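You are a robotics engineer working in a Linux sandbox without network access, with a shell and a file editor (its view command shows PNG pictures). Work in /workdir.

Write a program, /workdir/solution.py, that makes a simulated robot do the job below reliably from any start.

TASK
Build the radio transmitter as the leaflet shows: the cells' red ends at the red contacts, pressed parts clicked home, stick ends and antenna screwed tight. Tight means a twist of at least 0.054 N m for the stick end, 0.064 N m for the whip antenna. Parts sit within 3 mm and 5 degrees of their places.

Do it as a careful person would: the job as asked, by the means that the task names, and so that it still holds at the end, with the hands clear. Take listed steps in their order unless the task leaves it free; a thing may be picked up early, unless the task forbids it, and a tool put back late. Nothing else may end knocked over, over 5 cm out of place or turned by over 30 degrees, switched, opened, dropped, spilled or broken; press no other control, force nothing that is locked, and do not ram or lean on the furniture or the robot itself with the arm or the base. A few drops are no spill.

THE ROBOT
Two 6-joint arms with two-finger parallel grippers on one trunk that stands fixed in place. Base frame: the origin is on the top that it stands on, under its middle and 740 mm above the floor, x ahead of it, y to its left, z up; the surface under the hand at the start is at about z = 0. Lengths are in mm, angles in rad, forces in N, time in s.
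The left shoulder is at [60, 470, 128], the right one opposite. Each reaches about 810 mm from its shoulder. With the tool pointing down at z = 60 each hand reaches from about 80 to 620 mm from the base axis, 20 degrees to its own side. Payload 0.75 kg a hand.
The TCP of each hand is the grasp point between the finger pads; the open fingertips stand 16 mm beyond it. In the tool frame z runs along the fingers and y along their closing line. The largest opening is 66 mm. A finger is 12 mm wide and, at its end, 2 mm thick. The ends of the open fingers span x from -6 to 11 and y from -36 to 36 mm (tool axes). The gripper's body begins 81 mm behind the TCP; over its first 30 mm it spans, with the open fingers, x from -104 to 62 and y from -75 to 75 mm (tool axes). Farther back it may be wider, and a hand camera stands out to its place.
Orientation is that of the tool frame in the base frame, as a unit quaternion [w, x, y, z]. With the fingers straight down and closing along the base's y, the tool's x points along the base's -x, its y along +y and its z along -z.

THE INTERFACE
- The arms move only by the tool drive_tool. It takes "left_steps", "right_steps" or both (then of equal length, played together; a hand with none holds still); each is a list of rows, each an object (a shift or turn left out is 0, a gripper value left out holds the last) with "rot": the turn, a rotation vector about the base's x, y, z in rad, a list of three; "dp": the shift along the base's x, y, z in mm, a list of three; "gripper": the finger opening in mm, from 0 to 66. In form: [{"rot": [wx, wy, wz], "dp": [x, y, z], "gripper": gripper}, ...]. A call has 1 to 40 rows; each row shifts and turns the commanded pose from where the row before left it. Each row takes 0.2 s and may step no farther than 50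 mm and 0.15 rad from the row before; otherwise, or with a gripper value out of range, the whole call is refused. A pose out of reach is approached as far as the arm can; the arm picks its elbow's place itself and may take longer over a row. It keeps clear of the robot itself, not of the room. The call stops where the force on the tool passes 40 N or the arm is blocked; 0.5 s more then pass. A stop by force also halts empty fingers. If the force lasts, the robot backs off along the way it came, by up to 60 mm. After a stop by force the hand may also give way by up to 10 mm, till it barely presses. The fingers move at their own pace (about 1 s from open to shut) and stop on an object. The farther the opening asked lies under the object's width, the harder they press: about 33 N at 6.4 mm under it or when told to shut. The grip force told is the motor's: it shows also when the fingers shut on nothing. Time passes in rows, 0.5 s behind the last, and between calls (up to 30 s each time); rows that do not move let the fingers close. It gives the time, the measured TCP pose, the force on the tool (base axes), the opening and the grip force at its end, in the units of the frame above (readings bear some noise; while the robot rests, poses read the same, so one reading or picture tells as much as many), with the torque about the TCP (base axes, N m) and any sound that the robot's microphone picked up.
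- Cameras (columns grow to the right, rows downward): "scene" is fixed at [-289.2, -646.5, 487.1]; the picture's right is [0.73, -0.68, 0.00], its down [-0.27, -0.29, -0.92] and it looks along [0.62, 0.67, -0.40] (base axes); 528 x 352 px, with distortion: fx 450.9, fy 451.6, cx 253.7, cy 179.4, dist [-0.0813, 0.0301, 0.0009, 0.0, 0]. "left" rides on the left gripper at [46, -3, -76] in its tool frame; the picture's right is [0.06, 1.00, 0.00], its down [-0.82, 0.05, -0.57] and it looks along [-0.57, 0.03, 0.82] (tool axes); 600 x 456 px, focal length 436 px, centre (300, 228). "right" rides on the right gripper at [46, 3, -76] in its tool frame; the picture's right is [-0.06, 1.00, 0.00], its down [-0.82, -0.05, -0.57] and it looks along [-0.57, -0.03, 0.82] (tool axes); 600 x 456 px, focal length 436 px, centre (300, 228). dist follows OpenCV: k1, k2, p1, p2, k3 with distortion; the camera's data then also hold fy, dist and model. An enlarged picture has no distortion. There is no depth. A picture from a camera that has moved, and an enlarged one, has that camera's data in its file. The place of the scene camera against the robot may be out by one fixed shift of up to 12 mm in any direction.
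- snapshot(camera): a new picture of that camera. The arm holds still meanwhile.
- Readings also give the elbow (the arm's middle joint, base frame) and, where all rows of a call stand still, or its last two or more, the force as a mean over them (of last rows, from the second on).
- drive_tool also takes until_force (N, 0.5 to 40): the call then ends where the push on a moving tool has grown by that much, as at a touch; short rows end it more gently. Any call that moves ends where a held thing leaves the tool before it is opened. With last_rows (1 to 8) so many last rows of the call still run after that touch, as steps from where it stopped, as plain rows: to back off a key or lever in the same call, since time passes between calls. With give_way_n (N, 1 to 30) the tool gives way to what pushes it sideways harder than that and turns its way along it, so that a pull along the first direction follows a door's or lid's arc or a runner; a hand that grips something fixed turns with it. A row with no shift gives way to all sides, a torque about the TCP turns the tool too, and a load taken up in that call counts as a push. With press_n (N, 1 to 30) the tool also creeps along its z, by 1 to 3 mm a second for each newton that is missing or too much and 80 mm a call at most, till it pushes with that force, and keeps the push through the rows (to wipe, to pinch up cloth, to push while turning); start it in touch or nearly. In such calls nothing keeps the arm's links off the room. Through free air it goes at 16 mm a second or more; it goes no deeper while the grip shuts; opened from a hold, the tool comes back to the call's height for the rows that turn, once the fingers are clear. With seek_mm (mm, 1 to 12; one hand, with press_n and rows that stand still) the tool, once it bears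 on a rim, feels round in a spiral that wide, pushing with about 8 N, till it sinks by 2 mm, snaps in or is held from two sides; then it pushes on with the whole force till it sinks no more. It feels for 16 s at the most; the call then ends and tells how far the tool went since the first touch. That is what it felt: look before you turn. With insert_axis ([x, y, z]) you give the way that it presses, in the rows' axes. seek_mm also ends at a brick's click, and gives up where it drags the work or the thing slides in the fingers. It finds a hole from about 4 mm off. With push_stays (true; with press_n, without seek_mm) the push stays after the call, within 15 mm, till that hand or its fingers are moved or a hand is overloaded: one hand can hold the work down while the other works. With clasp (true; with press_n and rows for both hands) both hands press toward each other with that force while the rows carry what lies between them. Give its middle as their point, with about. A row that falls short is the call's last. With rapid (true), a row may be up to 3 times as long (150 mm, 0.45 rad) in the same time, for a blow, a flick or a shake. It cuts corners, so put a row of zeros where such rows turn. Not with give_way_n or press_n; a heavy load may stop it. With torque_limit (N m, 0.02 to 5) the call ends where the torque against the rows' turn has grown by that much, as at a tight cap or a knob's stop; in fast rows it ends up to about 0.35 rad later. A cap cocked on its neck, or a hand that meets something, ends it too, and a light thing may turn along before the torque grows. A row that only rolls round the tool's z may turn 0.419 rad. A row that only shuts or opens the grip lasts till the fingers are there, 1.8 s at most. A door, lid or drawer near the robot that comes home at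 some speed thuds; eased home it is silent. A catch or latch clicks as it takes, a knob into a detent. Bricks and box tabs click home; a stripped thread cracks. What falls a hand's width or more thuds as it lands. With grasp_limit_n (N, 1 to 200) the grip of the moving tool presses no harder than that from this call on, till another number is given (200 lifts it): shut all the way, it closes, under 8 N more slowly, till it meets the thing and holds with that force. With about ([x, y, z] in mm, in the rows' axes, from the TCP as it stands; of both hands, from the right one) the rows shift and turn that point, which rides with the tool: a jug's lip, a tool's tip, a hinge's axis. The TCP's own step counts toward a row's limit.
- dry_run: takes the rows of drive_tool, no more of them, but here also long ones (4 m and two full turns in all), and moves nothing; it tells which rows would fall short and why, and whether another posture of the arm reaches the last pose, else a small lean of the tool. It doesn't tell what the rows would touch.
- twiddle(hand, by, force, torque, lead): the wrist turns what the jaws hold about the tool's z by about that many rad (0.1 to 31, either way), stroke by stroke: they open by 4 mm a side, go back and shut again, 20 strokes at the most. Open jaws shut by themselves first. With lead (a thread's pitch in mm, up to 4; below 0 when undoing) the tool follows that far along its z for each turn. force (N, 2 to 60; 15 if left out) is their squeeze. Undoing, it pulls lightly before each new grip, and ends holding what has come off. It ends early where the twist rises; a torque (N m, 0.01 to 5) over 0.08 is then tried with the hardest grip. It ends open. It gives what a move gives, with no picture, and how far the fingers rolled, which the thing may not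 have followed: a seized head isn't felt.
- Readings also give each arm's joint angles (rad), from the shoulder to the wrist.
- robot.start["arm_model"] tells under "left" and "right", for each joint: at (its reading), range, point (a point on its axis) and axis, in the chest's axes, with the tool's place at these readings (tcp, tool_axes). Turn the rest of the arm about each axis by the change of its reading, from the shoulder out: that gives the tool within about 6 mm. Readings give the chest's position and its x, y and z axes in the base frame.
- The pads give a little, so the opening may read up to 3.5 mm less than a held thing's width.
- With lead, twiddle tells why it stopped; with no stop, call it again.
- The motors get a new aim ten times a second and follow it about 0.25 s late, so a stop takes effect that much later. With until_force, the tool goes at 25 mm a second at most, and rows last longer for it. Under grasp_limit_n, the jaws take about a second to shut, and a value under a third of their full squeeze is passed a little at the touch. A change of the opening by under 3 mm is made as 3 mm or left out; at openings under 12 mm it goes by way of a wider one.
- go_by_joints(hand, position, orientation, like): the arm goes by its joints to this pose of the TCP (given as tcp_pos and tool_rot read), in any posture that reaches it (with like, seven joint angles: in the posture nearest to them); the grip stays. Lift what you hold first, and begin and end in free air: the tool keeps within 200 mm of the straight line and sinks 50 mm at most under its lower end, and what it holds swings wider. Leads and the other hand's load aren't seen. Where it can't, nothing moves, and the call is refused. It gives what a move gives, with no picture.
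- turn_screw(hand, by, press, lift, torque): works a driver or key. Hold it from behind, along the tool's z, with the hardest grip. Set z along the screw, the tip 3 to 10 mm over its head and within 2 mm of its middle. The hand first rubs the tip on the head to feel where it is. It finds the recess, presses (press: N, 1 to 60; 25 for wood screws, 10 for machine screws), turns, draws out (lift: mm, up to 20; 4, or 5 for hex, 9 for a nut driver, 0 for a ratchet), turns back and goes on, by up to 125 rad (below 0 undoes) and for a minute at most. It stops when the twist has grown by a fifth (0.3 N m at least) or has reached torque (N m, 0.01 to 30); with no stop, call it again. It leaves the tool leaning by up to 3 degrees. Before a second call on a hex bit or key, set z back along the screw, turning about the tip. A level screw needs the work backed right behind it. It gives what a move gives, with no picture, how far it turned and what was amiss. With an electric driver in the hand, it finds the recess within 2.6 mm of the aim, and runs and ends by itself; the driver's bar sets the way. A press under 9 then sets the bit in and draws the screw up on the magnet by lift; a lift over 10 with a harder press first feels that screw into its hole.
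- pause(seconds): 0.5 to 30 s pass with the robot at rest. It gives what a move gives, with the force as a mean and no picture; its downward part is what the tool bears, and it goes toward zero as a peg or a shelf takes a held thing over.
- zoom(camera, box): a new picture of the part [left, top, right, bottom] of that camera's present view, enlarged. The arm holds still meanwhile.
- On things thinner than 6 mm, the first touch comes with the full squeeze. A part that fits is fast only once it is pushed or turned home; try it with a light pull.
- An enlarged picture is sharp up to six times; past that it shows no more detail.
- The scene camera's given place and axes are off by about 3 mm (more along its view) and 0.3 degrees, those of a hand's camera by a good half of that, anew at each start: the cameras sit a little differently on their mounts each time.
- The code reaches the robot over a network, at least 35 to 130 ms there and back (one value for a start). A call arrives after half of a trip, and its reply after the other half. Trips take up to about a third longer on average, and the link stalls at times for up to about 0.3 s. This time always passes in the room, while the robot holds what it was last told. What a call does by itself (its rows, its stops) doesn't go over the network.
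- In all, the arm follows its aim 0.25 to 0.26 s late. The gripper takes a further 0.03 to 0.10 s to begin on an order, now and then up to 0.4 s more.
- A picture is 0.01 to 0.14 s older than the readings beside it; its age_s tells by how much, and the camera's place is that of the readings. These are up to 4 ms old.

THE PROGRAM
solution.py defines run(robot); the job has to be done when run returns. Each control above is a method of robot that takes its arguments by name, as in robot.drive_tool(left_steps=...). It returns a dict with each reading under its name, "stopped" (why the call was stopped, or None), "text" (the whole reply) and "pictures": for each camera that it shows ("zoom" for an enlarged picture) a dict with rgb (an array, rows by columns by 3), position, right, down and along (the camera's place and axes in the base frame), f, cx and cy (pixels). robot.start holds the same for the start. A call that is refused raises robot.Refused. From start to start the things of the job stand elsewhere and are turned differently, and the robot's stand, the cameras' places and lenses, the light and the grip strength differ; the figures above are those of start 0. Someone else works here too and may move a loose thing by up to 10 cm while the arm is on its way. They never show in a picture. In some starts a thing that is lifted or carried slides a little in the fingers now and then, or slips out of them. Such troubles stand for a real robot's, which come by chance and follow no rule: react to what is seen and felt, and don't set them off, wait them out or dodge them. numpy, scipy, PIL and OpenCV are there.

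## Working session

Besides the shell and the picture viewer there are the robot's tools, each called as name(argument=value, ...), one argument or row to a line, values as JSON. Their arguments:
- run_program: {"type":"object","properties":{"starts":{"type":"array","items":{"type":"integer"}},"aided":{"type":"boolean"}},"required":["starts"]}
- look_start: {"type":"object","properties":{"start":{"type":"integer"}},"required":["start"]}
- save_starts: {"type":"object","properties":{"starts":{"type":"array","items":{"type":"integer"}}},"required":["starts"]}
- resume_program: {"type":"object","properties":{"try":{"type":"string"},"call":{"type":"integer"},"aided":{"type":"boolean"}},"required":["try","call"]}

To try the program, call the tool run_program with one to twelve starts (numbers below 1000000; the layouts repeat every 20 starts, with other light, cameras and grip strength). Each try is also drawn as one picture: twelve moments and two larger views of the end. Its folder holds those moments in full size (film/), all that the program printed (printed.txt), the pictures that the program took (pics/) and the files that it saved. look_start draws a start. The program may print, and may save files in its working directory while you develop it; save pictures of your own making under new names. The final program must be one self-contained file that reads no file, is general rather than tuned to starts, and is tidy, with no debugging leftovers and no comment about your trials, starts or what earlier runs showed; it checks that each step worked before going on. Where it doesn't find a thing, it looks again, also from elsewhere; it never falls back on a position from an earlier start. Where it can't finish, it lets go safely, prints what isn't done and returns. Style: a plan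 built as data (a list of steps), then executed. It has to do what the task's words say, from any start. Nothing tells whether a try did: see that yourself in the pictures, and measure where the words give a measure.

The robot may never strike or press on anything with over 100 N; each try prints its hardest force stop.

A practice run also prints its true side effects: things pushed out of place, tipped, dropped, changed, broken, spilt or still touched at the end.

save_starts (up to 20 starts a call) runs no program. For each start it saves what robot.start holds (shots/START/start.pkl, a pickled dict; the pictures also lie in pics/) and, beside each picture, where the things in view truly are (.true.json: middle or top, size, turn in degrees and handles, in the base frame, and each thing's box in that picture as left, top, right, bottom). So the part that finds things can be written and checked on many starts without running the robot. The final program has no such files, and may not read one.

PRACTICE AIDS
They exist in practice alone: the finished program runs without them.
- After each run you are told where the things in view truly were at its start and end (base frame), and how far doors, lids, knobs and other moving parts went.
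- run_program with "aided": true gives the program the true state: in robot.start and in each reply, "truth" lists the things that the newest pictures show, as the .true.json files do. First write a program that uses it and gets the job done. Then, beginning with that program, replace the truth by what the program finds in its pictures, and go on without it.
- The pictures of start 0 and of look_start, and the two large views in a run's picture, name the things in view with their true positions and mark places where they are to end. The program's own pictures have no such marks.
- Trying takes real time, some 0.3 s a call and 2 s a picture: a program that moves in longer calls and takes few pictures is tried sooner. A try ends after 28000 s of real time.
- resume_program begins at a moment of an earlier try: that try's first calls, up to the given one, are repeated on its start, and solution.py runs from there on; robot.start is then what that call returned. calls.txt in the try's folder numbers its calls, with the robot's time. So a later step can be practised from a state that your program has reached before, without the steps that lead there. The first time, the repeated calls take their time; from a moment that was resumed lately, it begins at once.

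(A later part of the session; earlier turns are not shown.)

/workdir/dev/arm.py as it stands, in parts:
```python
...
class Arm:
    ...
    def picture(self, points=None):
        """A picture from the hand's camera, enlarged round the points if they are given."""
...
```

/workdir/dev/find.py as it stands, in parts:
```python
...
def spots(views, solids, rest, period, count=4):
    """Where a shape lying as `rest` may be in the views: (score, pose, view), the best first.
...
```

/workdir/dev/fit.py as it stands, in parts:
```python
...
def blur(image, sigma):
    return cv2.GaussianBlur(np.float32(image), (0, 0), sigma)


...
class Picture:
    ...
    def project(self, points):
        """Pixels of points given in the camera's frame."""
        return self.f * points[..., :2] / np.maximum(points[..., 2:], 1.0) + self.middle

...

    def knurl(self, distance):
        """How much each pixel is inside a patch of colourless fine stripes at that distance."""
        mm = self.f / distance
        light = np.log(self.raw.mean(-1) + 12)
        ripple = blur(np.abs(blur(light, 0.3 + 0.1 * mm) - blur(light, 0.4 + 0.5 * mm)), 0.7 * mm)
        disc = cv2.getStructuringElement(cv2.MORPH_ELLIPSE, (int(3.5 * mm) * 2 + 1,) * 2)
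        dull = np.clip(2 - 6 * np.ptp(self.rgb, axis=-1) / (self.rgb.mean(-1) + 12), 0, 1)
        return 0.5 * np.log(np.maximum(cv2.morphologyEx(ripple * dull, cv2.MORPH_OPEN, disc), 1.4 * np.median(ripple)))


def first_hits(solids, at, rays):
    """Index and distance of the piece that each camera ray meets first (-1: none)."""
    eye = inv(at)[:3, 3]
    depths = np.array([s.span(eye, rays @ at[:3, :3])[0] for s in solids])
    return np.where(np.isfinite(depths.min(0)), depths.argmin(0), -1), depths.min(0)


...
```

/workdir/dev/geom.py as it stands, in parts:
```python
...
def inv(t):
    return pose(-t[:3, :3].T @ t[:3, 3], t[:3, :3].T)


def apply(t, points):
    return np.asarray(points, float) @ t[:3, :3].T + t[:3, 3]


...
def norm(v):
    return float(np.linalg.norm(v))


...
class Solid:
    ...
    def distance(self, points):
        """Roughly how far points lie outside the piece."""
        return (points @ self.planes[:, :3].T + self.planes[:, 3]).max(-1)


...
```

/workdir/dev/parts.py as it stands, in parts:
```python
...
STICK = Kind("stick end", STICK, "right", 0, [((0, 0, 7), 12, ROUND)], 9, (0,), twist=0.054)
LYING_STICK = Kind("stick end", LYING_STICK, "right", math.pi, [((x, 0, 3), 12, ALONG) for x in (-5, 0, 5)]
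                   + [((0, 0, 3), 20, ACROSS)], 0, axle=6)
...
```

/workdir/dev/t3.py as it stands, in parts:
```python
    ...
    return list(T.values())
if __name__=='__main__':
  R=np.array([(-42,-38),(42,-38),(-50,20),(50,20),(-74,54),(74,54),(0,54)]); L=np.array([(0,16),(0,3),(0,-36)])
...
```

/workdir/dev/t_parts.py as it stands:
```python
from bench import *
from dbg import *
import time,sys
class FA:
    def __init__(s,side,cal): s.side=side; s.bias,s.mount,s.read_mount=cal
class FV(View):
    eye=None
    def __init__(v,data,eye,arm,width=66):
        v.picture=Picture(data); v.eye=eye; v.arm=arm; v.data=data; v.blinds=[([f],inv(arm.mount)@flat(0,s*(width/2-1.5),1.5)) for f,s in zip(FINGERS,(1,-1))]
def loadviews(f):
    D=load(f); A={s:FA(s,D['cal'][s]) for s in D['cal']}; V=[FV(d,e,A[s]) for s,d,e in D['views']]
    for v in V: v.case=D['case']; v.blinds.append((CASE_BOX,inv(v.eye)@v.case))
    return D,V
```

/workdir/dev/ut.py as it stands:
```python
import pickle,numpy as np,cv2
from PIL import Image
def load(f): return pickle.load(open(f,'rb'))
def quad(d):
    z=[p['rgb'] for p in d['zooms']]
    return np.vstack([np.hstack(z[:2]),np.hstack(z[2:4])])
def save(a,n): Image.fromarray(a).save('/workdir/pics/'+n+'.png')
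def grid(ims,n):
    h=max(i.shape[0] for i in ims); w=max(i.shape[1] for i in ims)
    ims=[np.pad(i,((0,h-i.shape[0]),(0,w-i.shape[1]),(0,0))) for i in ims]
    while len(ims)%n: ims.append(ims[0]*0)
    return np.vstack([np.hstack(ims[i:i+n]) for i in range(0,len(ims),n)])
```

run_program(
  starts=[21,22,23,24,25,26,27,28,29,30,32,36],
  aided=true,
)

```text
start 21: the program ran to its end; ended at 45 s after 33 calls; force stops 0; side effects: none; picture: runs/027_start21/film.png
truly, at the start (base frame, mm): transmitter case middle [235.0, -2.0, 22.0], turned -127.0 degrees; red gimbal middle [364.0, -188.0, 28.0], turned -91.0 degrees; blue gimbal middle [362.0, -268.0, 28.0], turned -91.0 degrees; face plate middle [300.0, 261.0, 19.0], turned -85.0 degrees; round cell middle [191.0, -277.0, 15.0], turned -80.0 degrees; trim knob middle [431.0, -348.0, 8.0], turned 24.0 degrees; round cell middle [208.0, -353.0, 18.0], turned 31.0 degrees; whip antenna middle [361.0, -334.0, 40.0], turned -91.0 degrees; gimbal tray middle [293.0, -252.0, 8.0], turned -91.0 degrees; transmitter leaflet middle [537.0, -95.0, 133.0], turned -88.0 degrees; face plate tray middle [265.0, 257.0, 7.0], turned -85.0 degrees
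truly, at the end (base frame, mm): transmitter case middle [316.0, 16.0, 22.0], turned -130.0 degrees; red gimbal middle [364.0, -188.0, 28.0], turned -91.0 degrees; blue gimbal middle [362.0, -268.0, 28.0], turned -91.0 degrees; face plate middle [300.0, 261.0, 19.0], turned -85.0 degrees; stick end middle [294.0, -174.0, 16.0], turned -91.0 degrees; round cell middle [191.0, -277.0, 15.0], turned -80.0 degrees; round cell middle [208.0, -353.0, 18.0], turned 31.0 degrees; gimbal tray middle [293.0, -252.0, 8.0], turned -91.0 degrees; transmitter leaflet middle [537.0, -95.0, 133.0], turned -88.0 degrees; face plate tray middle [265.0, 257.0, 7.0], turned -85.0 degrees

start 22: the program ran to its end; ended at 63 s after 45 calls; force stops 0; side effects: none; picture: runs/027_start22/film.png
truly, at the start (base frame, mm): transmitter case middle [202.0, -57.0, 22.0], turned -34.0 degrees; red gimbal middle [341.0, -201.0, 28.0], turned -78.0 degrees; blue gimbal middle [357.0, -280.0, 28.0], turned -78.0 degrees; face plate middle [304.0, 304.0, 18.0], turned 36.0 degrees; screen middle [183.0, 196.0, 12.0], turned 124.0 degrees; radio module middle [223.0, 120.0, 14.0], turned 164.0 degrees; stick end middle [328.0, -166.0, 11.0], turned -85.0 degrees; trim knob middle [430.0, -425.0, 8.0], turned 95.0 degrees; stick end middle [245.0, -192.0, 11.0], turned -6.0 degrees; trim knob middle [256.0, -338.0, 13.0], turned 59.0 degrees; round cell middle [202.0, -356.0, 14.0], turned -68.0 degrees; whip antenna middle [371.0, -344.0, 40.0], turned -78.0 degrees; transmitter leaflet middle [557.0, -11.0, 133.0], turned -91.0 degrees; face plate tray middle [274.0, 212.0, 7.0], turned -76.0 degrees; gimbal tray middle [286.0, -280.0, 8.0], turned -78.0 degrees
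truly, at the end (base frame, mm): transmitter case middle [202.0, -57.0, 22.0], turned -34.0 degrees; red gimbal middle [341.0, -201.0, 28.0], turned -78.0 degrees; blue gimbal middle [357.0, -280.0, 28.0], turned -78.0 degrees; face plate middle [304.0, 304.0, 18.0], turned 36.0 degrees; screen middle [183.0, 196.0, 12.0], turned 124.0 degrees; radio module middle [223.0, 120.0, 14.0], turned 164.0 degrees; stick end middle [328.0, -166.0, 11.0], turned -85.0 degrees; trim knob middle [430.0, -425.0, 8.0], turned 95.0 degrees; round cell middle [183.0, -214.0, 15.0], turned -132.0 degrees; stick end middle [245.0, -192.0, 11.0], turned -6.0 degrees; trim knob middle [256.0, -338.0, 13.0], turned 59.0 degrees; round cell middle [202.0, -356.0, 14.0], turned -68.0 degrees; whip antenna middle [379.0, -349.0, 41.0], turned -78.0 degrees; gimbal tray middle [286.0, -280.0, 8.0], turned -78.0 degrees; face plate tray middle [274.0, 212.0, 7.0], turned -76.0 degrees; transmitter leaflet middle [557.0, -11.0, 133.0], turned -91.0 degrees

start 23: the program ran to its end; ended at 76 s after 45 calls; force stops 0; side effects: none; picture: runs/027_start23/film.png
truly, at the start (base frame, mm): transmitter case middle [340.0, 18.0, 22.0], turned -111.0 degrees; red gimbal middle [372.0, -186.0, 28.0], turned -90.0 degrees; blue gimbal middle [289.0, -328.0, 28.0], turned -78.0 degrees; face plate middle [322.0, 282.0, 19.0], turned -104.0 degrees; screen middle [223.0, 354.0, 12.0], turned -104.0 degrees; radio module middle [195.0, 293.0, 14.0], turned -38.0 degrees; stick end middle [268.0, -179.0, 12.0], turned 109.0 degrees; trim knob middle [299.0, -120.0, 8.0], turned -11.0 degrees; round cell middle [203.0, -178.0, 15.0], turned 76.0 degrees; stick end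 middle [302.0, -222.0, 16.0], turned -90.0 degrees; trim knob middle [165.0, -366.0, 8.0], turned -44.0 degrees; round cell middle [161.0, -272.0, 9.0], turned -90.0 degrees; whip antenna middle [372.0, -332.0, 40.0], turned -90.0 degrees; transmitter leaflet middle [561.0, 34.0, 133.0], turned -94.0 degrees; gimbal tray middle [302.0, -252.0, 8.0], turned -90.0 degrees; face plate tray middle [287.0, 291.0, 7.0], turned -104.0 degrees
truly, at the end (base frame, mm): transmitter case middle [340.0, 18.0, 22.0], turned -111.0 degrees; red gimbal middle [372.0, -186.0, 28.0], turned -90.0 degrees; blue gimbal middle [289.0, -328.0, 28.0], turned -78.0 degrees; face plate middle [322.0, 282.0, 19.0], turned -104.0 degrees; screen middle [223.0, 354.0, 12.0], turned -104.0 degrees; radio module middle [195.0, 293.0, 14.0], turned -38.0 degrees; stick end middle [268.0, -179.0, 12.0], turned 109.0 degrees; trim knob middle [299.0, -120.0, 8.0], turned -11.0 degrees; round cell middle [203.0, -178.0, 15.0], turned 76.0 degrees; stick end middle [302.0, -222.0, 16.0], turned -90.0 degrees; trim knob middle [165.0, -366.0, 8.0], turned -44.0 degrees; round cell middle [161.0, -272.0, 9.0], turned -90.0 degrees; gimbal tray middle [302.0, -252.0, 8.0], turned -90.0 degrees; face plate tray middle [287.0, 291.0, 7.0], turned -104.0 degrees; transmitter leaflet middle [561.0, 34.0, 133.0], turned -94.0 degrees

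start 24: the program ran to its end; ended at 44 s after 35 calls; force stops 0; side effects: none; picture: runs/027_start24/film.png
truly, at the start (base frame, mm): transmitter case middle [346.0, 99.0, 22.0], turned -88.0 degrees; red gimbal middle [377.0, -127.0, 28.0], turned 87.0 degrees; blue gimbal middle [402.0, -213.0, 28.0], turned -93.0 degrees; face plate middle [398.0, 345.0, 19.0], turned -86.0 degrees; screen middle [274.0, 374.0, 12.0], turned -119.0 degrees; radio module middle [290.0, 288.0, 14.0], turned -86.0 degrees; stick end middle [298.0, -106.0, 11.0], turned -2.0 degrees; trim knob middle [285.0, -162.0, 13.0], turned -40.0 degrees; round cell middle [144.0, -122.0, 9.0], turned -113.0 degrees; stick end middle [359.0, -200.0, 11.0], turned 85.0 degrees; trim knob middle [423.0, -153.0, 13.0], turned 73.0 degrees; round cell middle [222.0, -363.0, 9.0], turned -180.0 degrees; whip antenna middle [399.0, -279.0, 40.0], turned -93.0 degrees; gimbal tray middle [333.0, -196.0, 8.0], turned -93.0 degrees; face plate tray middle [362.0, 343.0, 7.0], turned -86.0 degrees; transmitter leaflet middle [620.0, 109.0, 133.0], turned -90.0 degrees
truly, at the end (base frame, mm): transmitter case middle [346.0, 99.0, 22.0], turned -88.0 degrees; red gimbal middle [377.0, -127.0, 28.0], turned 87.0 degrees; blue gimbal middle [402.0, -213.0, 28.0], turned -93.0 degrees; face plate middle [398.0, 345.0, 19.0], turned -86.0 degrees; screen middle [274.0, 374.0, 12.0], turned -119.0 degrees; radio module middle [290.0, 288.0, 14.0], turned -86.0 degrees; stick end middle [298.0, -106.0, 11.0], turned -2.0 degrees; trim knob middle [285.0, -162.0, 13.0], turned -40.0 degrees; round cell middle [144.0, -122.0, 9.0], turned -113.0 degrees; stick end middle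 [359.0, -200.0, 11.0], turned 85.0 degrees; trim knob middle [423.0, -153.0, 13.0], turned 73.0 degrees; round cell middle [222.0, -363.0, 9.0], turned -180.0 degrees; whip antenna middle [399.0, -279.0, 40.0], turned -93.0 degrees; gimbal tray middle [333.0, -196.0, 8.0], turned -93.0 degrees; face plate tray middle [362.0, 343.0, 7.0], turned -86.0 degrees; transmitter leaflet middle [620.0, 109.0, 133.0], turned -90.0 degrees

start 25: the program ran to its end; ended at 58 s after 41 calls; force stops 0; side effects: none; picture: runs/027_start25/film.png
truly, at the start (base frame, mm): transmitter case middle [286.0, 13.0, 22.0], turned 88.0 degrees; red gimbal middle [240.0, -171.0, 28.0], turned 101.0 degrees; blue gimbal middle [313.0, -167.0, 28.0], turned 108.0 degrees; face plate middle [354.0, 318.0, 19.0], turned 95.0 degrees; screen middle [191.0, 285.0, 12.0], turned -118.0 degrees; radio module middle [268.0, 182.0, 14.0], turned 3.0 degrees; stick end middle [252.0, -268.0, 12.0], turned 120.0 degrees; trim knob middle [383.0, -209.0, 13.0], turned 41.0 degrees; round cell middle [170.0, -202.0, 9.0], turned -180.0 degrees; stick end middle [300.0, -285.0, 12.0], turned -114.0 degrees; trim knob middle [168.0, -336.0, 8.0], turned 150.0 degrees; round cell middle [170.0, -281.0, 9.0], turned -164.0 degrees; whip antenna middle [399.0, -174.0, 40.0], turned 0.0 degrees; transmitter leaflet middle [562.0, 17.0, 133.0], turned -87.0 degrees; gimbal tray middle [319.0, -244.0, 8.0], turned 0.0 degrees; face plate tray middle [280.0, 256.0, 7.0], turned -84.0 degrees
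truly, at the end (base frame, mm): transmitter case middle [286.0, 13.0, 22.0], turned 88.0 degrees; red gimbal middle [240.0, -171.0, 28.0], turned 101.0 degrees; blue gimbal middle [313.0, -167.0, 28.0], turned 108.0 degrees; face plate middle [354.0, 318.0, 19.0], turned 95.0 degrees; screen middle [191.0, 285.0, 12.0], turned -118.0 degrees; radio module middle [268.0, 182.0, 14.0], turned 3.0 degrees; stick end middle [252.0, -268.0, 12.0], turned 120.0 degrees; round cell middle [170.0, -202.0, 9.0], turned -180.0 degrees; stick end middle [300.0, -285.0, 12.0], turned -114.0 degrees; trim knob middle [168.0, -336.0, 8.0], turned 150.0 degrees; round cell middle [170.0, -281.0, 9.0], turned -164.0 degrees; whip antenna middle [399.0, -174.0, 40.0], turned 0.0 degrees; gimbal tray middle [319.0, -244.0, 8.0], turned 0.0 degrees; face plate tray middle [280.0, 256.0, 7.0], turned -84.0 degrees; transmitter leaflet middle [562.0, 17.0, 133.0], turned -87.0 degrees

start 26: the program ran to its end; ended at 58 s after 45 calls; force stops 0; side effects: none; picture: runs/027_start26/film.png
truly, at the start (base frame, mm): transmitter case middle [342.0, 9.0, 22.0], turned -104.0 degrees; red gimbal middle [362.0, -173.0, 28.0], turned -88.0 degrees; blue gimbal middle [315.0, -329.0, 28.0], turned -89.0 degrees; face plate middle [357.0, 365.0, 20.0], turned -96.0 degrees; radio module middle [282.0, 197.0, 14.0], turned -23.0 degrees; stick end middle [319.0, -163.0, 11.0], turned -95.0 degrees; trim knob middle [162.0, -359.0, 8.0], turned -98.0 degrees; round cell middle [191.0, -191.0, 18.0], turned -169.0 degrees; stick end middle [335.0, -253.0, 11.0], turned 151.0 degrees; trim knob middle [394.0, -372.0, 8.0], turned -37.0 degrees; round cell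 middle [238.0, -332.0, 14.0], turned 30.0 degrees; whip antenna middle [366.0, -319.0, 40.0], turned -88.0 degrees; gimbal tray middle [294.0, -241.0, 8.0], turned -88.0 degrees; transmitter leaflet middle [566.0, 62.0, 133.0], turned -88.0 degrees; face plate tray middle [318.0, 277.0, 7.0], turned -90.0 degrees
truly, at the end (base frame, mm): transmitter case middle [342.0, 9.0, 22.0], turned -104.0 degrees; red gimbal middle [362.0, -173.0, 28.0], turned -88.0 degrees; blue gimbal middle [315.0, -329.0, 28.0], turned -89.0 degrees; face plate middle [357.0, 365.0, 20.0], turned -96.0 degrees; screen middle [240.0, 323.0, 12.0], turned -90.0 degrees; radio module middle [282.0, 197.0, 14.0], turned -23.0 degrees; trim knob middle [162.0, -359.0, 8.0], turned -98.0 degrees; round cell middle [191.0, -191.0, 18.0], turned -169.0 degrees; stick end middle [335.0, -253.0, 11.0], turned 151.0 degrees; trim knob middle [394.0, -372.0, 8.0], turned -37.0 degrees; round cell middle [238.0, -332.0, 14.0], turned 30.0 degrees; whip antenna middle [366.0, -319.0, 40.0], turned -88.0 degrees; gimbal tray middle [294.0, -241.0, 8.0], turned -88.0 degrees; face plate tray middle [318.0, 277.0, 7.0], turned -90.0 degrees

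start 27: the program ran to its end; ended at 73 s after 47 calls; force stops 0; side effects: none; picture: runs/027_start27/film.png
truly, at the start (base frame, mm): transmitter case middle [298.0, 8.0, 22.0], turned 177.0 degrees; red gimbal middle [392.0, -164.0, 28.0], turned 91.0 degrees; blue gimbal middle [411.0, -242.0, 28.0], turned -178.0 degrees; face plate middle [309.0, 299.0, 19.0], turned -76.0 degrees; screen middle [187.0, 316.0, 12.0], turned -76.0 degrees; radio module middle [211.0, 224.0, 14.0], turned -76.0 degrees; stick end middle [290.0, -112.0, 6.0], turned 102.0 degrees; trim knob middle [418.0, -290.0, 13.0], turned 84.0 degrees; round cell middle [168.0, -146.0, 9.0], turned 60.0 degrees; stick end middle [348.0, -161.0, 11.0], turned 3.0 degrees; trim knob middle [384.0, -373.0, 8.0], turned -125.0 degrees; round cell middle [224.0, -312.0, 14.0], turned -81.0 degrees; whip antenna middle [390.0, -325.0, 40.0], turned -90.0 degrees; transmitter leaflet middle [561.0, 2.0, 133.0], turned -91.0 degrees; gimbal tray middle [320.0, -245.0, 8.0], turned -90.0 degrees; face plate tray middle [274.0, 290.0, 7.0], turned -76.0 degrees
truly, at the end (base frame, mm): transmitter case middle [298.0, 8.0, 22.0], turned 177.0 degrees; red gimbal middle [392.0, -164.0, 28.0], turned 91.0 degrees; blue gimbal middle [411.0, -242.0, 28.0], turned -178.0 degrees; face plate middle [309.0, 299.0, 19.0], turned -76.0 degrees; screen middle [187.0, 316.0, 12.0], turned -76.0 degrees; radio module middle [211.0, 224.0, 14.0], turned -76.0 degrees; stick end middle [290.0, -112.0, 6.0], turned 102.0 degrees; trim knob middle [418.0, -290.0, 13.0], turned 84.0 degrees; round cell middle [168.0, -146.0, 9.0], turned 60.0 degrees; stick end middle [348.0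, -161.0, 11.0], turned 3.0 degrees; trim knob middle [384.0, -373.0, 8.0], turned -125.0 degrees; round cell middle [224.0, -312.0, 14.0], turned -81.0 degrees; whip antenna middle [390.0, -325.0, 40.0], turned -90.0 degrees; gimbal tray middle [320.0, -245.0, 8.0], turned -90.0 degrees; face plate tray middle [274.0, 290.0, 7.0], turned -76.0 degrees; transmitter leaflet middle [561.0, 2.0, 133.0], turned -91.0 degrees

start 28: the program ran to its end; ended at 75 s after 47 calls; force stops 0; side effects: none; picture: runs/027_start28/film.png
truly, at the start (base frame, mm): transmitter case middle [265.0, 18.0, 22.0], turned -73.0 degrees; red gimbal middle [370.0, -179.0, 28.0], turned -90.0 degrees; blue gimbal middle [377.0, -250.0, 28.0], turned -139.0 degrees; face plate middle [352.0, 331.0, 20.0], turned 161.0 degrees; screen middle [198.0, 319.0, 12.0], turned -115.0 degrees; radio module middle [217.0, 202.0, 14.0], turned 55.0 degrees; stick end middle [228.0, -118.0, 6.0], turned 97.0 degrees; trim knob middle [203.0, -157.0, 13.0], turned 13.0 degrees; round cell middle [227.0, -193.0, 19.0], turned -90.0 degrees; stick end middle [258.0, -231.0, 12.0], turned -120.0 degrees; trim knob middle [270.0, -187.0, 13.0], turned 10.0 degrees; round cell middle [108.0, -267.0, 9.0], turned 90.0 degrees; whip antenna middle [370.0, -325.0, 40.0], turned -90.0 degrees; gimbal tray middle [300.0, -245.0, 8.0], turned -90.0 degrees; transmitter leaflet middle [549.0, -79.0, 133.0], turned -90.0 degrees; face plate tray middle [285.0, 278.0, 7.0], turned -98.0 degrees
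truly, at the end (base frame, mm): transmitter case middle [265.0, 18.0, 22.0], turned -73.0 degrees; red gimbal middle [370.0, -179.0, 28.0], turned -90.0 degrees; blue gimbal middle [377.0, -250.0, 28.0], turned -139.0 degrees; face plate middle [352.0, 331.0, 20.0], turned 161.0 degrees; screen middle [198.0, 319.0, 12.0], turned -115.0 degrees; radio module middle [217.0, 202.0, 14.0], turned 55.0 degrees; stick end middle [228.0, -118.0, 6.0], turned 97.0 degrees; trim knob middle [203.0, -157.0, 13.0], turned 13.0 degrees; round cell middle [227.0, -193.0, 19.0], turned -90.0 degrees; stick end middle [258.0, -231.0, 12.0], turned -120.0 degrees; trim knob middle [270.0, -187.0, 13.0], turned 10.0 degrees; round cell middle [108.0, -267.0, 9.0], turned 90.0 degrees; whip antenna middle [370.0, -325.0, 40.0], turned -90.0 degrees; gimbal tray middle [300.0, -245.0, 8.0], turned -90.0 degrees; face plate tray middle [285.0, 278.0, 7.0], turned -98.0 degrees; transmitter leaflet middle [549.0, -79.0, 133.0], turned -90.0 degrees

start 29: the program ran to its end; ended at 66 s after 46 calls; force stops 0; side effects: none; picture: runs/027_start29/film.png
truly, at the start (base frame, mm): transmitter case middle [307.0, -17.0, 22.0], turned -5.0 degrees; red gimbal middle [371.0, -166.0, 28.0], turned -78.0 degrees; blue gimbal middle [388.0, -245.0, 28.0], turned -78.0 degrees; face plate middle [310.0, 242.0, 19.0], turned -110.0 degrees; screen middle [208.0, 302.0, 12.0], turned -107.0 degrees; radio module middle [184.0, 240.0, 14.0], turned -1.0 degrees; stick end middle [307.0, -118.0, 6.0], turned -79.0 degrees; trim knob middle [228.0, -209.0, 13.0], turned 95.0 degrees; round cell middle [171.0, -213.0, 9.0], turned -70.0 degrees; stick end middle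 [324.0, -235.0, 12.0], turned -132.0 degrees; trim knob middle [315.0, -185.0, 13.0], turned 142.0 degrees; round cell middle [174.0, -346.0, 9.0], turned 120.0 degrees; whip antenna middle [402.0, -309.0, 40.0], turned -78.0 degrees; transmitter leaflet middle [575.0, 9.0, 133.0], turned -89.0 degrees; face plate tray middle [270.0, 236.0, 7.0], turned -107.0 degrees; gimbal tray middle [317.0, -246.0, 8.0], turned -78.0 degrees
truly, at the end (base frame, mm): transmitter case middle [307.0, -17.0, 22.0], turned -5.0 degrees; red gimbal middle [371.0, -166.0, 28.0], turned -78.0 degrees; blue gimbal middle [388.0, -245.0, 28.0], turned -78.0 degrees; face plate middle [310.0, 242.0, 19.0], turned -110.0 degrees; screen middle [208.0, 302.0, 12.0], turned -107.0 degrees; radio module middle [184.0, 240.0, 14.0], turned -1.0 degrees; stick end middle [307.0, -118.0, 6.0], turned -79.0 degrees; trim knob middle [228.0, -209.0, 13.0], turned 95.0 degrees; round cell middle [171.0, -213.0, 9.0], turned -70.0 degrees; stick end middle [324.0, -235.0, 12.0], turned -132.0 degrees; trim knob middle [315.0, -185.0, 13.0], turned 142.0 degrees; round cell middle [174.0, -346.0, 9.0], turned 120.0 degrees; whip antenna middle [402.0, -309.0, 40.0], turned -78.0 degrees; gimbal tray middle [317.0, -246.0, 8.0], turned -78.0 degrees; transmitter leaflet middle [575.0, 9.0, 133.0], turned -89.0 degrees; face plate tray middle [270.0, 236.0, 7.0], turned -107.0 degrees

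start 30: the program ran to its end; ended at 76 s after 44 calls; force stops 0; side effects: none; picture: runs/027_start30/film.png
truly, at the start (base frame, mm): transmitter case middle [246.0, 11.0, 22.0], turned -85.0 degrees; red gimbal middle [333.0, -194.0, 28.0], turned 165.0 degrees; blue gimbal middle [320.0, -259.0, 28.0], turned -90.0 degrees; face plate middle [285.0, 254.0, 19.0], turned -96.0 degrees; screen middle [176.0, 311.0, 12.0], turned -96.0 degrees; radio module middle [173.0, 182.0, 14.0], turned -60.0 degrees; stick end middle [250.0, -167.0, 16.0], turned -90.0 degrees; trim knob middle [313.0, -373.0, 8.0], turned 116.0 degrees; round cell middle [219.0, -115.0, 9.0], turned -1.0 degrees; stick end middle [250.0, -215.0, 16.0], turned -90.0 degrees; trim knob middle [350.0, -316.0, 13.0], turned -5.0 degrees; round cell middle [155.0, -263.0, 14.0], turned -93.0 degrees; whip antenna middle [320.0, -325.0, 40.0], turned -90.0 degrees; transmitter leaflet middle [502.0, 4.0, 133.0], turned -89.0 degrees; gimbal tray middle [250.0, -245.0, 8.0], turned -90.0 degrees; face plate tray middle [249.0, 258.0, 7.0], turned -96.0 degrees
truly, at the end (base frame, mm): transmitter case middle [174.0, 32.0, 22.0], turned -90.0 degrees; red gimbal middle [333.0, -194.0, 28.0], turned 165.0 degrees; blue gimbal middle [320.0, -259.0, 28.0], turned -90.0 degrees; face plate middle [285.0, 254.0, 19.0], turned -96.0 degrees; screen middle [176.0, 311.0, 12.0], turned -96.0 degrees; radio module middle [173.0, 182.0, 14.0], turned -60.0 degrees; stick end middle [250.0, -167.0, 16.0], turned -90.0 degrees; round cell middle [219.0, -115.0, 9.0], turned -1.0 degrees; stick end middle [250.0, -215.0, 16.0], turned -90.0 degrees; trim knob middle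 [350.0, -316.0, 13.0], turned -5.0 degrees; round cell middle [155.0, -263.0, 14.0], turned -93.0 degrees; whip antenna middle [320.0, -325.0, 40.0], turned -90.0 degrees; gimbal tray middle [250.0, -245.0, 8.0], turned -90.0 degrees; face plate tray middle [249.0, 258.0, 7.0], turned -96.0 degrees; transmitter leaflet middle [502.0, 4.0, 133.0], turned -89.0 degrees

start 32: the program ran to its end; ended at 48 s after 35 calls; force stops 0; side effects: none; picture: runs/027_start32/film.png
truly, at the start (base frame, mm): transmitter case middle [385.0, 53.0, 22.0], turned -112.0 degrees; red gimbal middle [427.0, -151.0, 28.0], turned -93.0 degrees; blue gimbal middle [430.0, -212.0, 28.0], turned -89.0 degrees; face plate middle [410.0, 312.0, 19.0], turned -88.0 degrees; screen middle [294.0, 353.0, 12.0], turned -88.0 degrees; radio module middle [300.0, 258.0, 14.0], turned -88.0 degrees; stick end middle [358.0, -122.0, 16.0], turned -89.0 degrees; trim knob middle [400.0, -260.0, 13.0], turned 106.0 degrees; round cell middle [256.0, -99.0, 18.0], turned -28.0 degrees; stick end middle [359.0, -170.0, 16.0], turned -89.0 degrees; trim knob middle [269.0, -269.0, 13.0], turned 123.0 degrees; round cell middle [291.0, -190.0, 17.0], turned -76.0 degrees; whip antenna middle [431.0, -278.0, 40.0], turned -89.0 degrees; gimbal tray middle [359.0, -200.0, 8.0], turned -89.0 degrees; face plate tray middle [374.0, 311.0, 7.0], turned -88.0 degrees; transmitter leaflet middle [624.0, 90.0, 133.0], turned -90.0 degrees
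truly, at the end (base frame, mm): transmitter case middle [385.0, 53.0, 22.0], turned -112.0 degrees; red gimbal middle [427.0, -151.0, 28.0], turned -93.0 degrees; blue gimbal middle [430.0, -212.0, 28.0], turned -89.0 degrees; face plate middle [410.0, 312.0, 19.0], turned -88.0 degrees; screen middle [294.0, 353.0, 12.0], turned -88.0 degrees; radio module middle [300.0, 258.0, 14.0], turned -88.0 degrees; stick end middle [358.0, -122.0, 16.0], turned -89.0 degrees; trim knob middle [400.0, -260.0, 13.0], turned 106.0 degrees; round cell middle [256.0, -99.0, 18.0], turned -28.0 degrees; stick end middle [359.0, -170.0, 16.0], turned -89.0 degrees; trim knob middle [269.0, -269.0, 13.0], turned 123.0 degrees; round cell middle [291.0, -190.0, 17.0], turned -76.0 degrees; whip antenna middle [431.0, -278.0, 40.0], turned -89.0 degrees; gimbal tray middle [359.0, -200.0, 8.0], turned -89.0 degrees; face plate tray middle [374.0, 311.0, 7.0], turned -88.0 degrees

start 36: the program ran to its end; ended at 66 s after 45 calls; force stops 0; side effects: none; picture: runs/027_start36/film.png
truly, at the start (base frame, mm): transmitter case middle [359.0, 42.0, 22.0], turned 97.0 degrees; red gimbal middle [321.0, -276.0, 28.0], turned 18.0 degrees; blue gimbal middle [422.0, -212.0, 28.0], turned -90.0 degrees; face plate middle [385.0, 308.0, 19.0], turned -93.0 degrees; screen middle [274.0, 359.0, 12.0], turned -93.0 degrees; radio module middle [265.0, 286.0, 14.0], turned -62.0 degrees; stick end middle [322.0, -154.0, 11.0], turned -29.0 degrees; trim knob middle [216.0, -237.0, 8.0], turned 174.0 degrees; round cell middle [217.0, -169.0, 9.0], turned 86.0 degrees; stick end middle [352.0, -168.0, 16.0], turned -90.0 degrees; trim knob middle [216.0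, -102.0, 8.0], turned 98.0 degrees; round cell middle [283.0, -190.0, 17.0], turned -84.0 degrees; whip antenna middle [422.0, -278.0, 40.0], turned -90.0 degrees; gimbal tray middle [352.0, -198.0, 8.0], turned -90.0 degrees; transmitter leaflet middle [602.0, 19.0, 133.0], turned -93.0 degrees; face plate tray middle [349.0, 310.0, 7.0], turned -93.0 degrees
truly, at the end (base frame, mm): transmitter case middle [359.0, 42.0, 22.0], turned 97.0 degrees; red gimbal middle [321.0, -276.0, 28.0], turned 18.0 degrees; blue gimbal middle [422.0, -212.0, 28.0], turned -90.0 degrees; face plate middle [385.0, 308.0, 19.0], turned -93.0 degrees; stick end middle [322.0, -154.0, 11.0], turned -29.0 degrees; trim knob middle [216.0, -237.0, 8.0], turned 174.0 degrees; round cell middle [217.0, -169.0, 9.0], turned 86.0 degrees; stick end middle [353.0, -168.0, 16.0], turned -90.0 degrees; trim knob middle [216.0, -102.0, 8.0], turned 98.0 degrees; round cell middle [283.0, -190.0, 17.0], turned -84.0 degrees; whip antenna middle [422.0, -278.0, 40.0], turned -90.0 degrees; gimbal tray middle [352.0, -198.0, 8.0], turned -90.0 degrees; face plate tray middle [349.0, 310.0, 7.0], turned -93.0 degrees; transmitter leaflet middle [602.0, 19.0, 133.0], turned -93.0 degrees
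```

```bash
cd /workdir/dev; cat dbg.py | head -30; grep -l Traceback ../runs/027*/log.txt; cat > t_stick.py <<'E'
from t_parts import *
import glob
def truth(D):
    T=[x for x in D['truth'] if x['name']=='stick end']
    for z in D['zooms']:
        for x in z[4]:
            if x['name']=='stick end' and all(norm(np.subtract(x['centre'],y['centre']))>5 for y in T): T.append(x)
    return T
if __name__=='__main__':
  tiles=[]
  for f in sorted(glob.glob('../runs/027*/shots.pkl')):
    D,V=loadviews(f); T=truth(D); out=[]
    for k in(LYING_STICK,STICK):
        C=spots(V,k.solids,k.rest,k.period,12)
        for x in T:
            if (x['tilt']>45)==(k is LYING_STICK):
                d=[norm(at[:2,3]-x['centre'][:2]) for _,at,_ in C]; i=int(np.argmin(d)); out.append((k is STICK and 'up' or 'ly',i if d[i]<22 else None,round(C[i][0],2),round(C[0][0],2)))
    print(f[8:19],out)
    for z in D['zooms'][:7]: tiles.append(cv2.resize(z[1]['rgb'][:,72:-72],(150,150),interpolation=cv2.INTER_AREA))
    while len(tiles)%7: tiles.append(0*tiles[0])
  im=np.vstack([np.hstack(tiles[i:i+14]) for i in range(0,len(tiles),14)]); cv2.imwrite('../pics/a.png',im[...,::-1])
E
python3 t_stick.py
```

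```text
from fit import *
from ut import *
def campose(p): return pose(p['position'],Rotation.from_matrix(np.array([p['right'],p['down'],p['along']]).T).as_matrix())
def overlay(solids,at,pic,blinds=(),scale=1,im=None,spacing=5):
    if im is None:
        im=np.clip(pic.rgb,0,255).astype(np.uint8); im=cv2.resize(im,None,fx=scale,fy=scale,interpolation=cv2.INTER_CUBIC)
    P,N,a,b=outline(solids,at,pic,blinds,spacing)
    if len(P)==0: return im
    px=pic.project(apply(at,P)); sh,st=match(pic,px,N,a,b,2.5)
    for p,s,t in zip(px,sh,st):
        q=(p*scale-0.5).round().astype(int)
        cv2.circle(im,(int(q[0]),int(q[1])),1,(0,255,255) if (t>0.05 and abs(s)<1.3) else (255,0,255),-1)
    return im
def mosaic(d):
    z=d['zooms'][0]; return {'rgb':quad(d),'f':z['f'],'cx':z['cx'],'cy':z['cy']}
def tune(make,par,views,free=None,iters=6,reach0=8,sig=3.0,log=True):
    """views: list of [at, pics, blinds]; refines the parameters of a shape together with the poses"""
    par=dict(par); free=free or list(par)
    for it in range(iters):
        reach=max(2.5,reach0*0.7**it); eps=0.02; cache={}
        n=len(free); H=np.zeros((n+6*len(views),)*2); g=np.zeros(len(H)); H[:n,:n]=np.eye(n)/sig**2; allm=[]
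        for vi,v in enumerate(views):
            arg=tuple(v[3:])
            if arg not in cache: cache[arg]=make(par,*arg),[make({**par,k:par[k]+eps},*arg) for k in free]
            S,Sd=cache[arg]
            at=v[0]; idx=np.r_[np.arange(n),n+6*vi+np.arange(6)]; H[idx[n:],idx[n:]]+=np.diag(spread(10,5))
            for pic in v[1]:
                P,N,a,b=outline(S,at,pic,v[2],4)
                if len(P)<3: continue
                seen=apply(at,P); px=pic.project(seen); sh,st=match(pic,px,N,a,b,reach)
027_start21 [('ly', 0, 0.79, 0.79), ('up', None, 0.85, 0.9)]
027_start22 [('ly', None, 0.74, 0.81), ('ly', 0, 0.81, 0.81)]
027_start23 [('ly', 0, 0.77, 0.77), ('up', None, 0.82, 0.92)]
027_start24 [('ly', 1, 0.7, 0.73), ('ly', 0, 0.73, 0.73)]
027_start25 [('ly', 0, 0.82, 0.82), ('ly', 1, 0.81, 0.82)]
027_start26 [('ly', 0, 0.79, 0.79), ('ly', 2, 0.75, 0.79)]
027_start27 [('ly', 7, 0.67, 0.74), ('ly', 5, 0.69, 0.74)]
027_start28 [('ly', 0, 0.86, 0.86), ('ly', 1, 0.84, 0.86)]
027_start29 [('ly', 1, 0.76, 0.77), ('ly', 0, 0.77, 0.77)]
027_start30 [('up', None, 0.83, 0.92), ('up', None, 0.81, 0.92)]
027_start32 [('up', None, 0.85, 0.93), ('up', 10, 0.85, 0.93)]
027_start36 [('ly', 2, 0.75, 0.8), ('up', None, 0.82, 0.89)]
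```

View /workdir/pics/a.png

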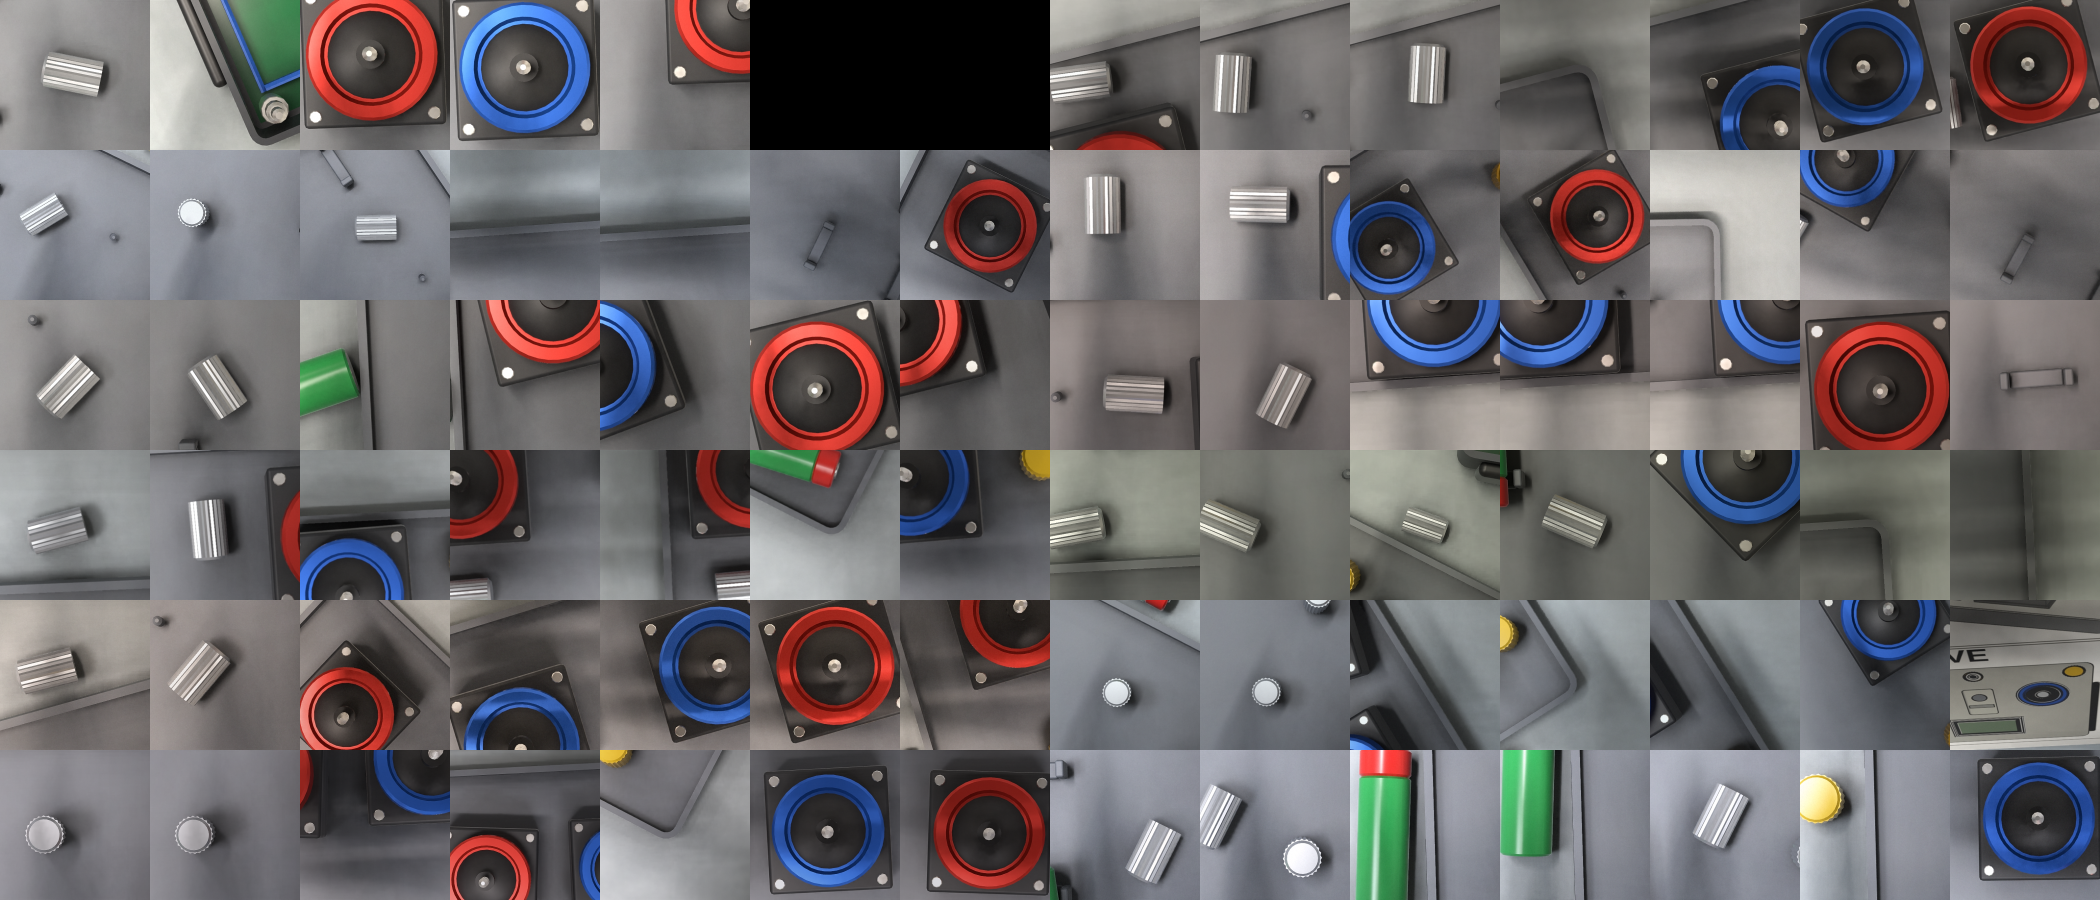

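```bash
cd /workdir/dev; python3 - <<'E'
s=open('fit.py').read()
a=s.index("    def knurl(self, distance):"); b=s.index("def first_hits")
s=s[:a]+'''    def knurl(self, distance):
        """How much each pixel is inside a compact, colourless patch of fine stripes or teeth at that distance."""
        mm = self.f / distance
        light = np.log(self.raw.mean(-1) + 12)
        ripple = blur(np.abs(blur(light, 0.3 + 0.1 * mm) - blur(light, 0.4 + 0.5 * mm)), 0.6 * mm)
        floor = 1.4 * np.median(ripple)
        ripple *= np.clip(2 - 6 * np.ptp(self.rgb, axis=-1) / (self.rgb.mean(-1) + 12), 0, 1)
        patch = cv2.resize(ripple, None, fx=1.5 / mm, fy=1.5 / mm, interpolation=cv2.INTER_AREA)
        for operation, size in (cv2.MORPH_CLOSE, 17), (cv2.MORPH_OPEN, 15):
            patch = cv2.morphologyEx(patch, operation, cv2.getStructuringElement(cv2.MORPH_ELLIPSE, (size, size)))
        return 0.25 * np.log(np.maximum(cv2.resize(patch, ripple.shape[::-1]), floor))


'''+s[b:]
open('fit.py','w').write(s)
E
cat > t_stick.py <<'E'
from t_parts import *
import glob
def truth(D,name='stick end'):
    T=[x for x in D['truth'] if name in x['name']]
    for z in D['zooms']:
        for x in z[4]:
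            if name in x['name'] and all(norm(np.subtract(x['centre'],y['centre']))>5 for y in T): T.append(x)
    return T
if __name__=='__main__':
  for f in sorted(glob.glob('../runs/027*/shots.pkl')):
    D,V=loadviews(f); T=truth(D); out=[]
    O=[(x['centre'],r) for n,r in(('d gimbal',42),('e gimbal',42),('knob',18),('cell',38)) for x in truth(D,n)]
    for k in(LYING_STICK,STICK):
        C=spots(V,k.solids,k.rest,k.period,40)
        C=[c for c in C if min(norm(c[1][:2,3]-x['centre'][:2]) for x in T)<18 or all(norm(c[1][:2,3]-p[:2]-(5,4))>r for p,r in O)]
        for x in T:
            d=[norm(at[:2,3]-x['centre'][:2]) for _,at,_ in C]; i=[j for j in range(len(d)) if d[j]<22]; out.append(('ly' if x['tilt']>45 else 'up',i[0] if i else None,round(C[i[0]][0],2) if i else 0))
        out.append(round(C[4][0],2))
    print(f[8:19],out)
E
python3 t_stick.py
```

```text
027_start21 [('up', 3, 0.72), ('ly', 0, 0.78), 0.72, ('up', 10, 0.62), ('ly', 7, 0.64), 0.66]
027_start22 [('ly', 8, 0.64), ('ly', 0, 0.74), 0.68, ('ly', None, 0), ('ly', 5, 0.68), 0.69]
027_start23 [('ly', 0, 0.77), ('up', 3, 0.69), 0.68, ('ly', 5, 0.69), ('up', 7, 0.68), 0.69]
027_start24 [('ly', 0, 0.67), ('ly', 2, 0.65), 0.62, ('ly', 5, 0.6), ('ly', 8, 0.56), 0.62]
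027_start25 [('ly', 0, 0.73), ('ly', 1, 0.73), 0.67, ('ly', 8, 0.6), ('ly', 7, 0.61), 0.64]
027_start26 [('ly', 2, 0.67), ('ly', 1, 0.7), 0.61, ('ly', 8, 0.62), ('ly', 7, 0.63), 0.65]
027_start27 [('ly', 4, 0.6), ('ly', 1, 0.67), 0.6, ('ly', 12, 0.54), ('ly', 7, 0.56), 0.64]
027_start28 [('ly', 5, 0.72), ('ly', 0, 0.79), 0.73, ('ly', None, 0), ('ly', 14, 0.68), 0.73]
027_start29 [('ly', 5, 0.63), ('ly', 1, 0.72), 0.64, ('ly', 7, 0.61), ('ly', 10, 0.59), 0.65]
027_start30 [('up', 3, 0.67), ('up', 7, 0.64), 0.67, ('up', None, 0), ('up', 3, 0.66), 0.65]
027_start32 [('up', 0, 0.82), ('up', 1, 0.8), 0.7, ('up', 0, 0.75), ('up', 1, 0.73), 0.71]
027_start36 [('ly', 6, 0.67), ('up', 3, 0.71), 0.7, ('ly', 2, 0.7), ('up', 3, 0.69), 0.68]
```

```bash
cd /workdir/dev; cat > t5.py <<'E'
from t_stick import *
tiles=[]
for s in (22,29,30,36):
    D,V=loadviews('../runs/027_start%d/shots.pkl'%s); k=LYING_STICK; C=spots(V,k.solids,k.rest,k.period,14); row=[]
    for v in V[1:4]:
        im=v.data['rgb'].copy()
        for n,(sc,at,w) in enumerate(C):
            p=v.picture.project(apply(inv(v.eye),at[:3,3]+6*Z)).astype(int); cv2.circle(im,tuple(map(int,p)),20,(255,0,255) if w is v else (0,255,255),1); cv2.putText(im,str(n),(int(p[0])+18,int(p[1])),0,.5,(255,255,0))
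        row.append(im)
    tiles.append(np.hstack(row))
cv2.imwrite('../pics/a.png',np.vstack(tiles)[...,::-1])
E
python3 t5.py
```

```text
(no output)
```

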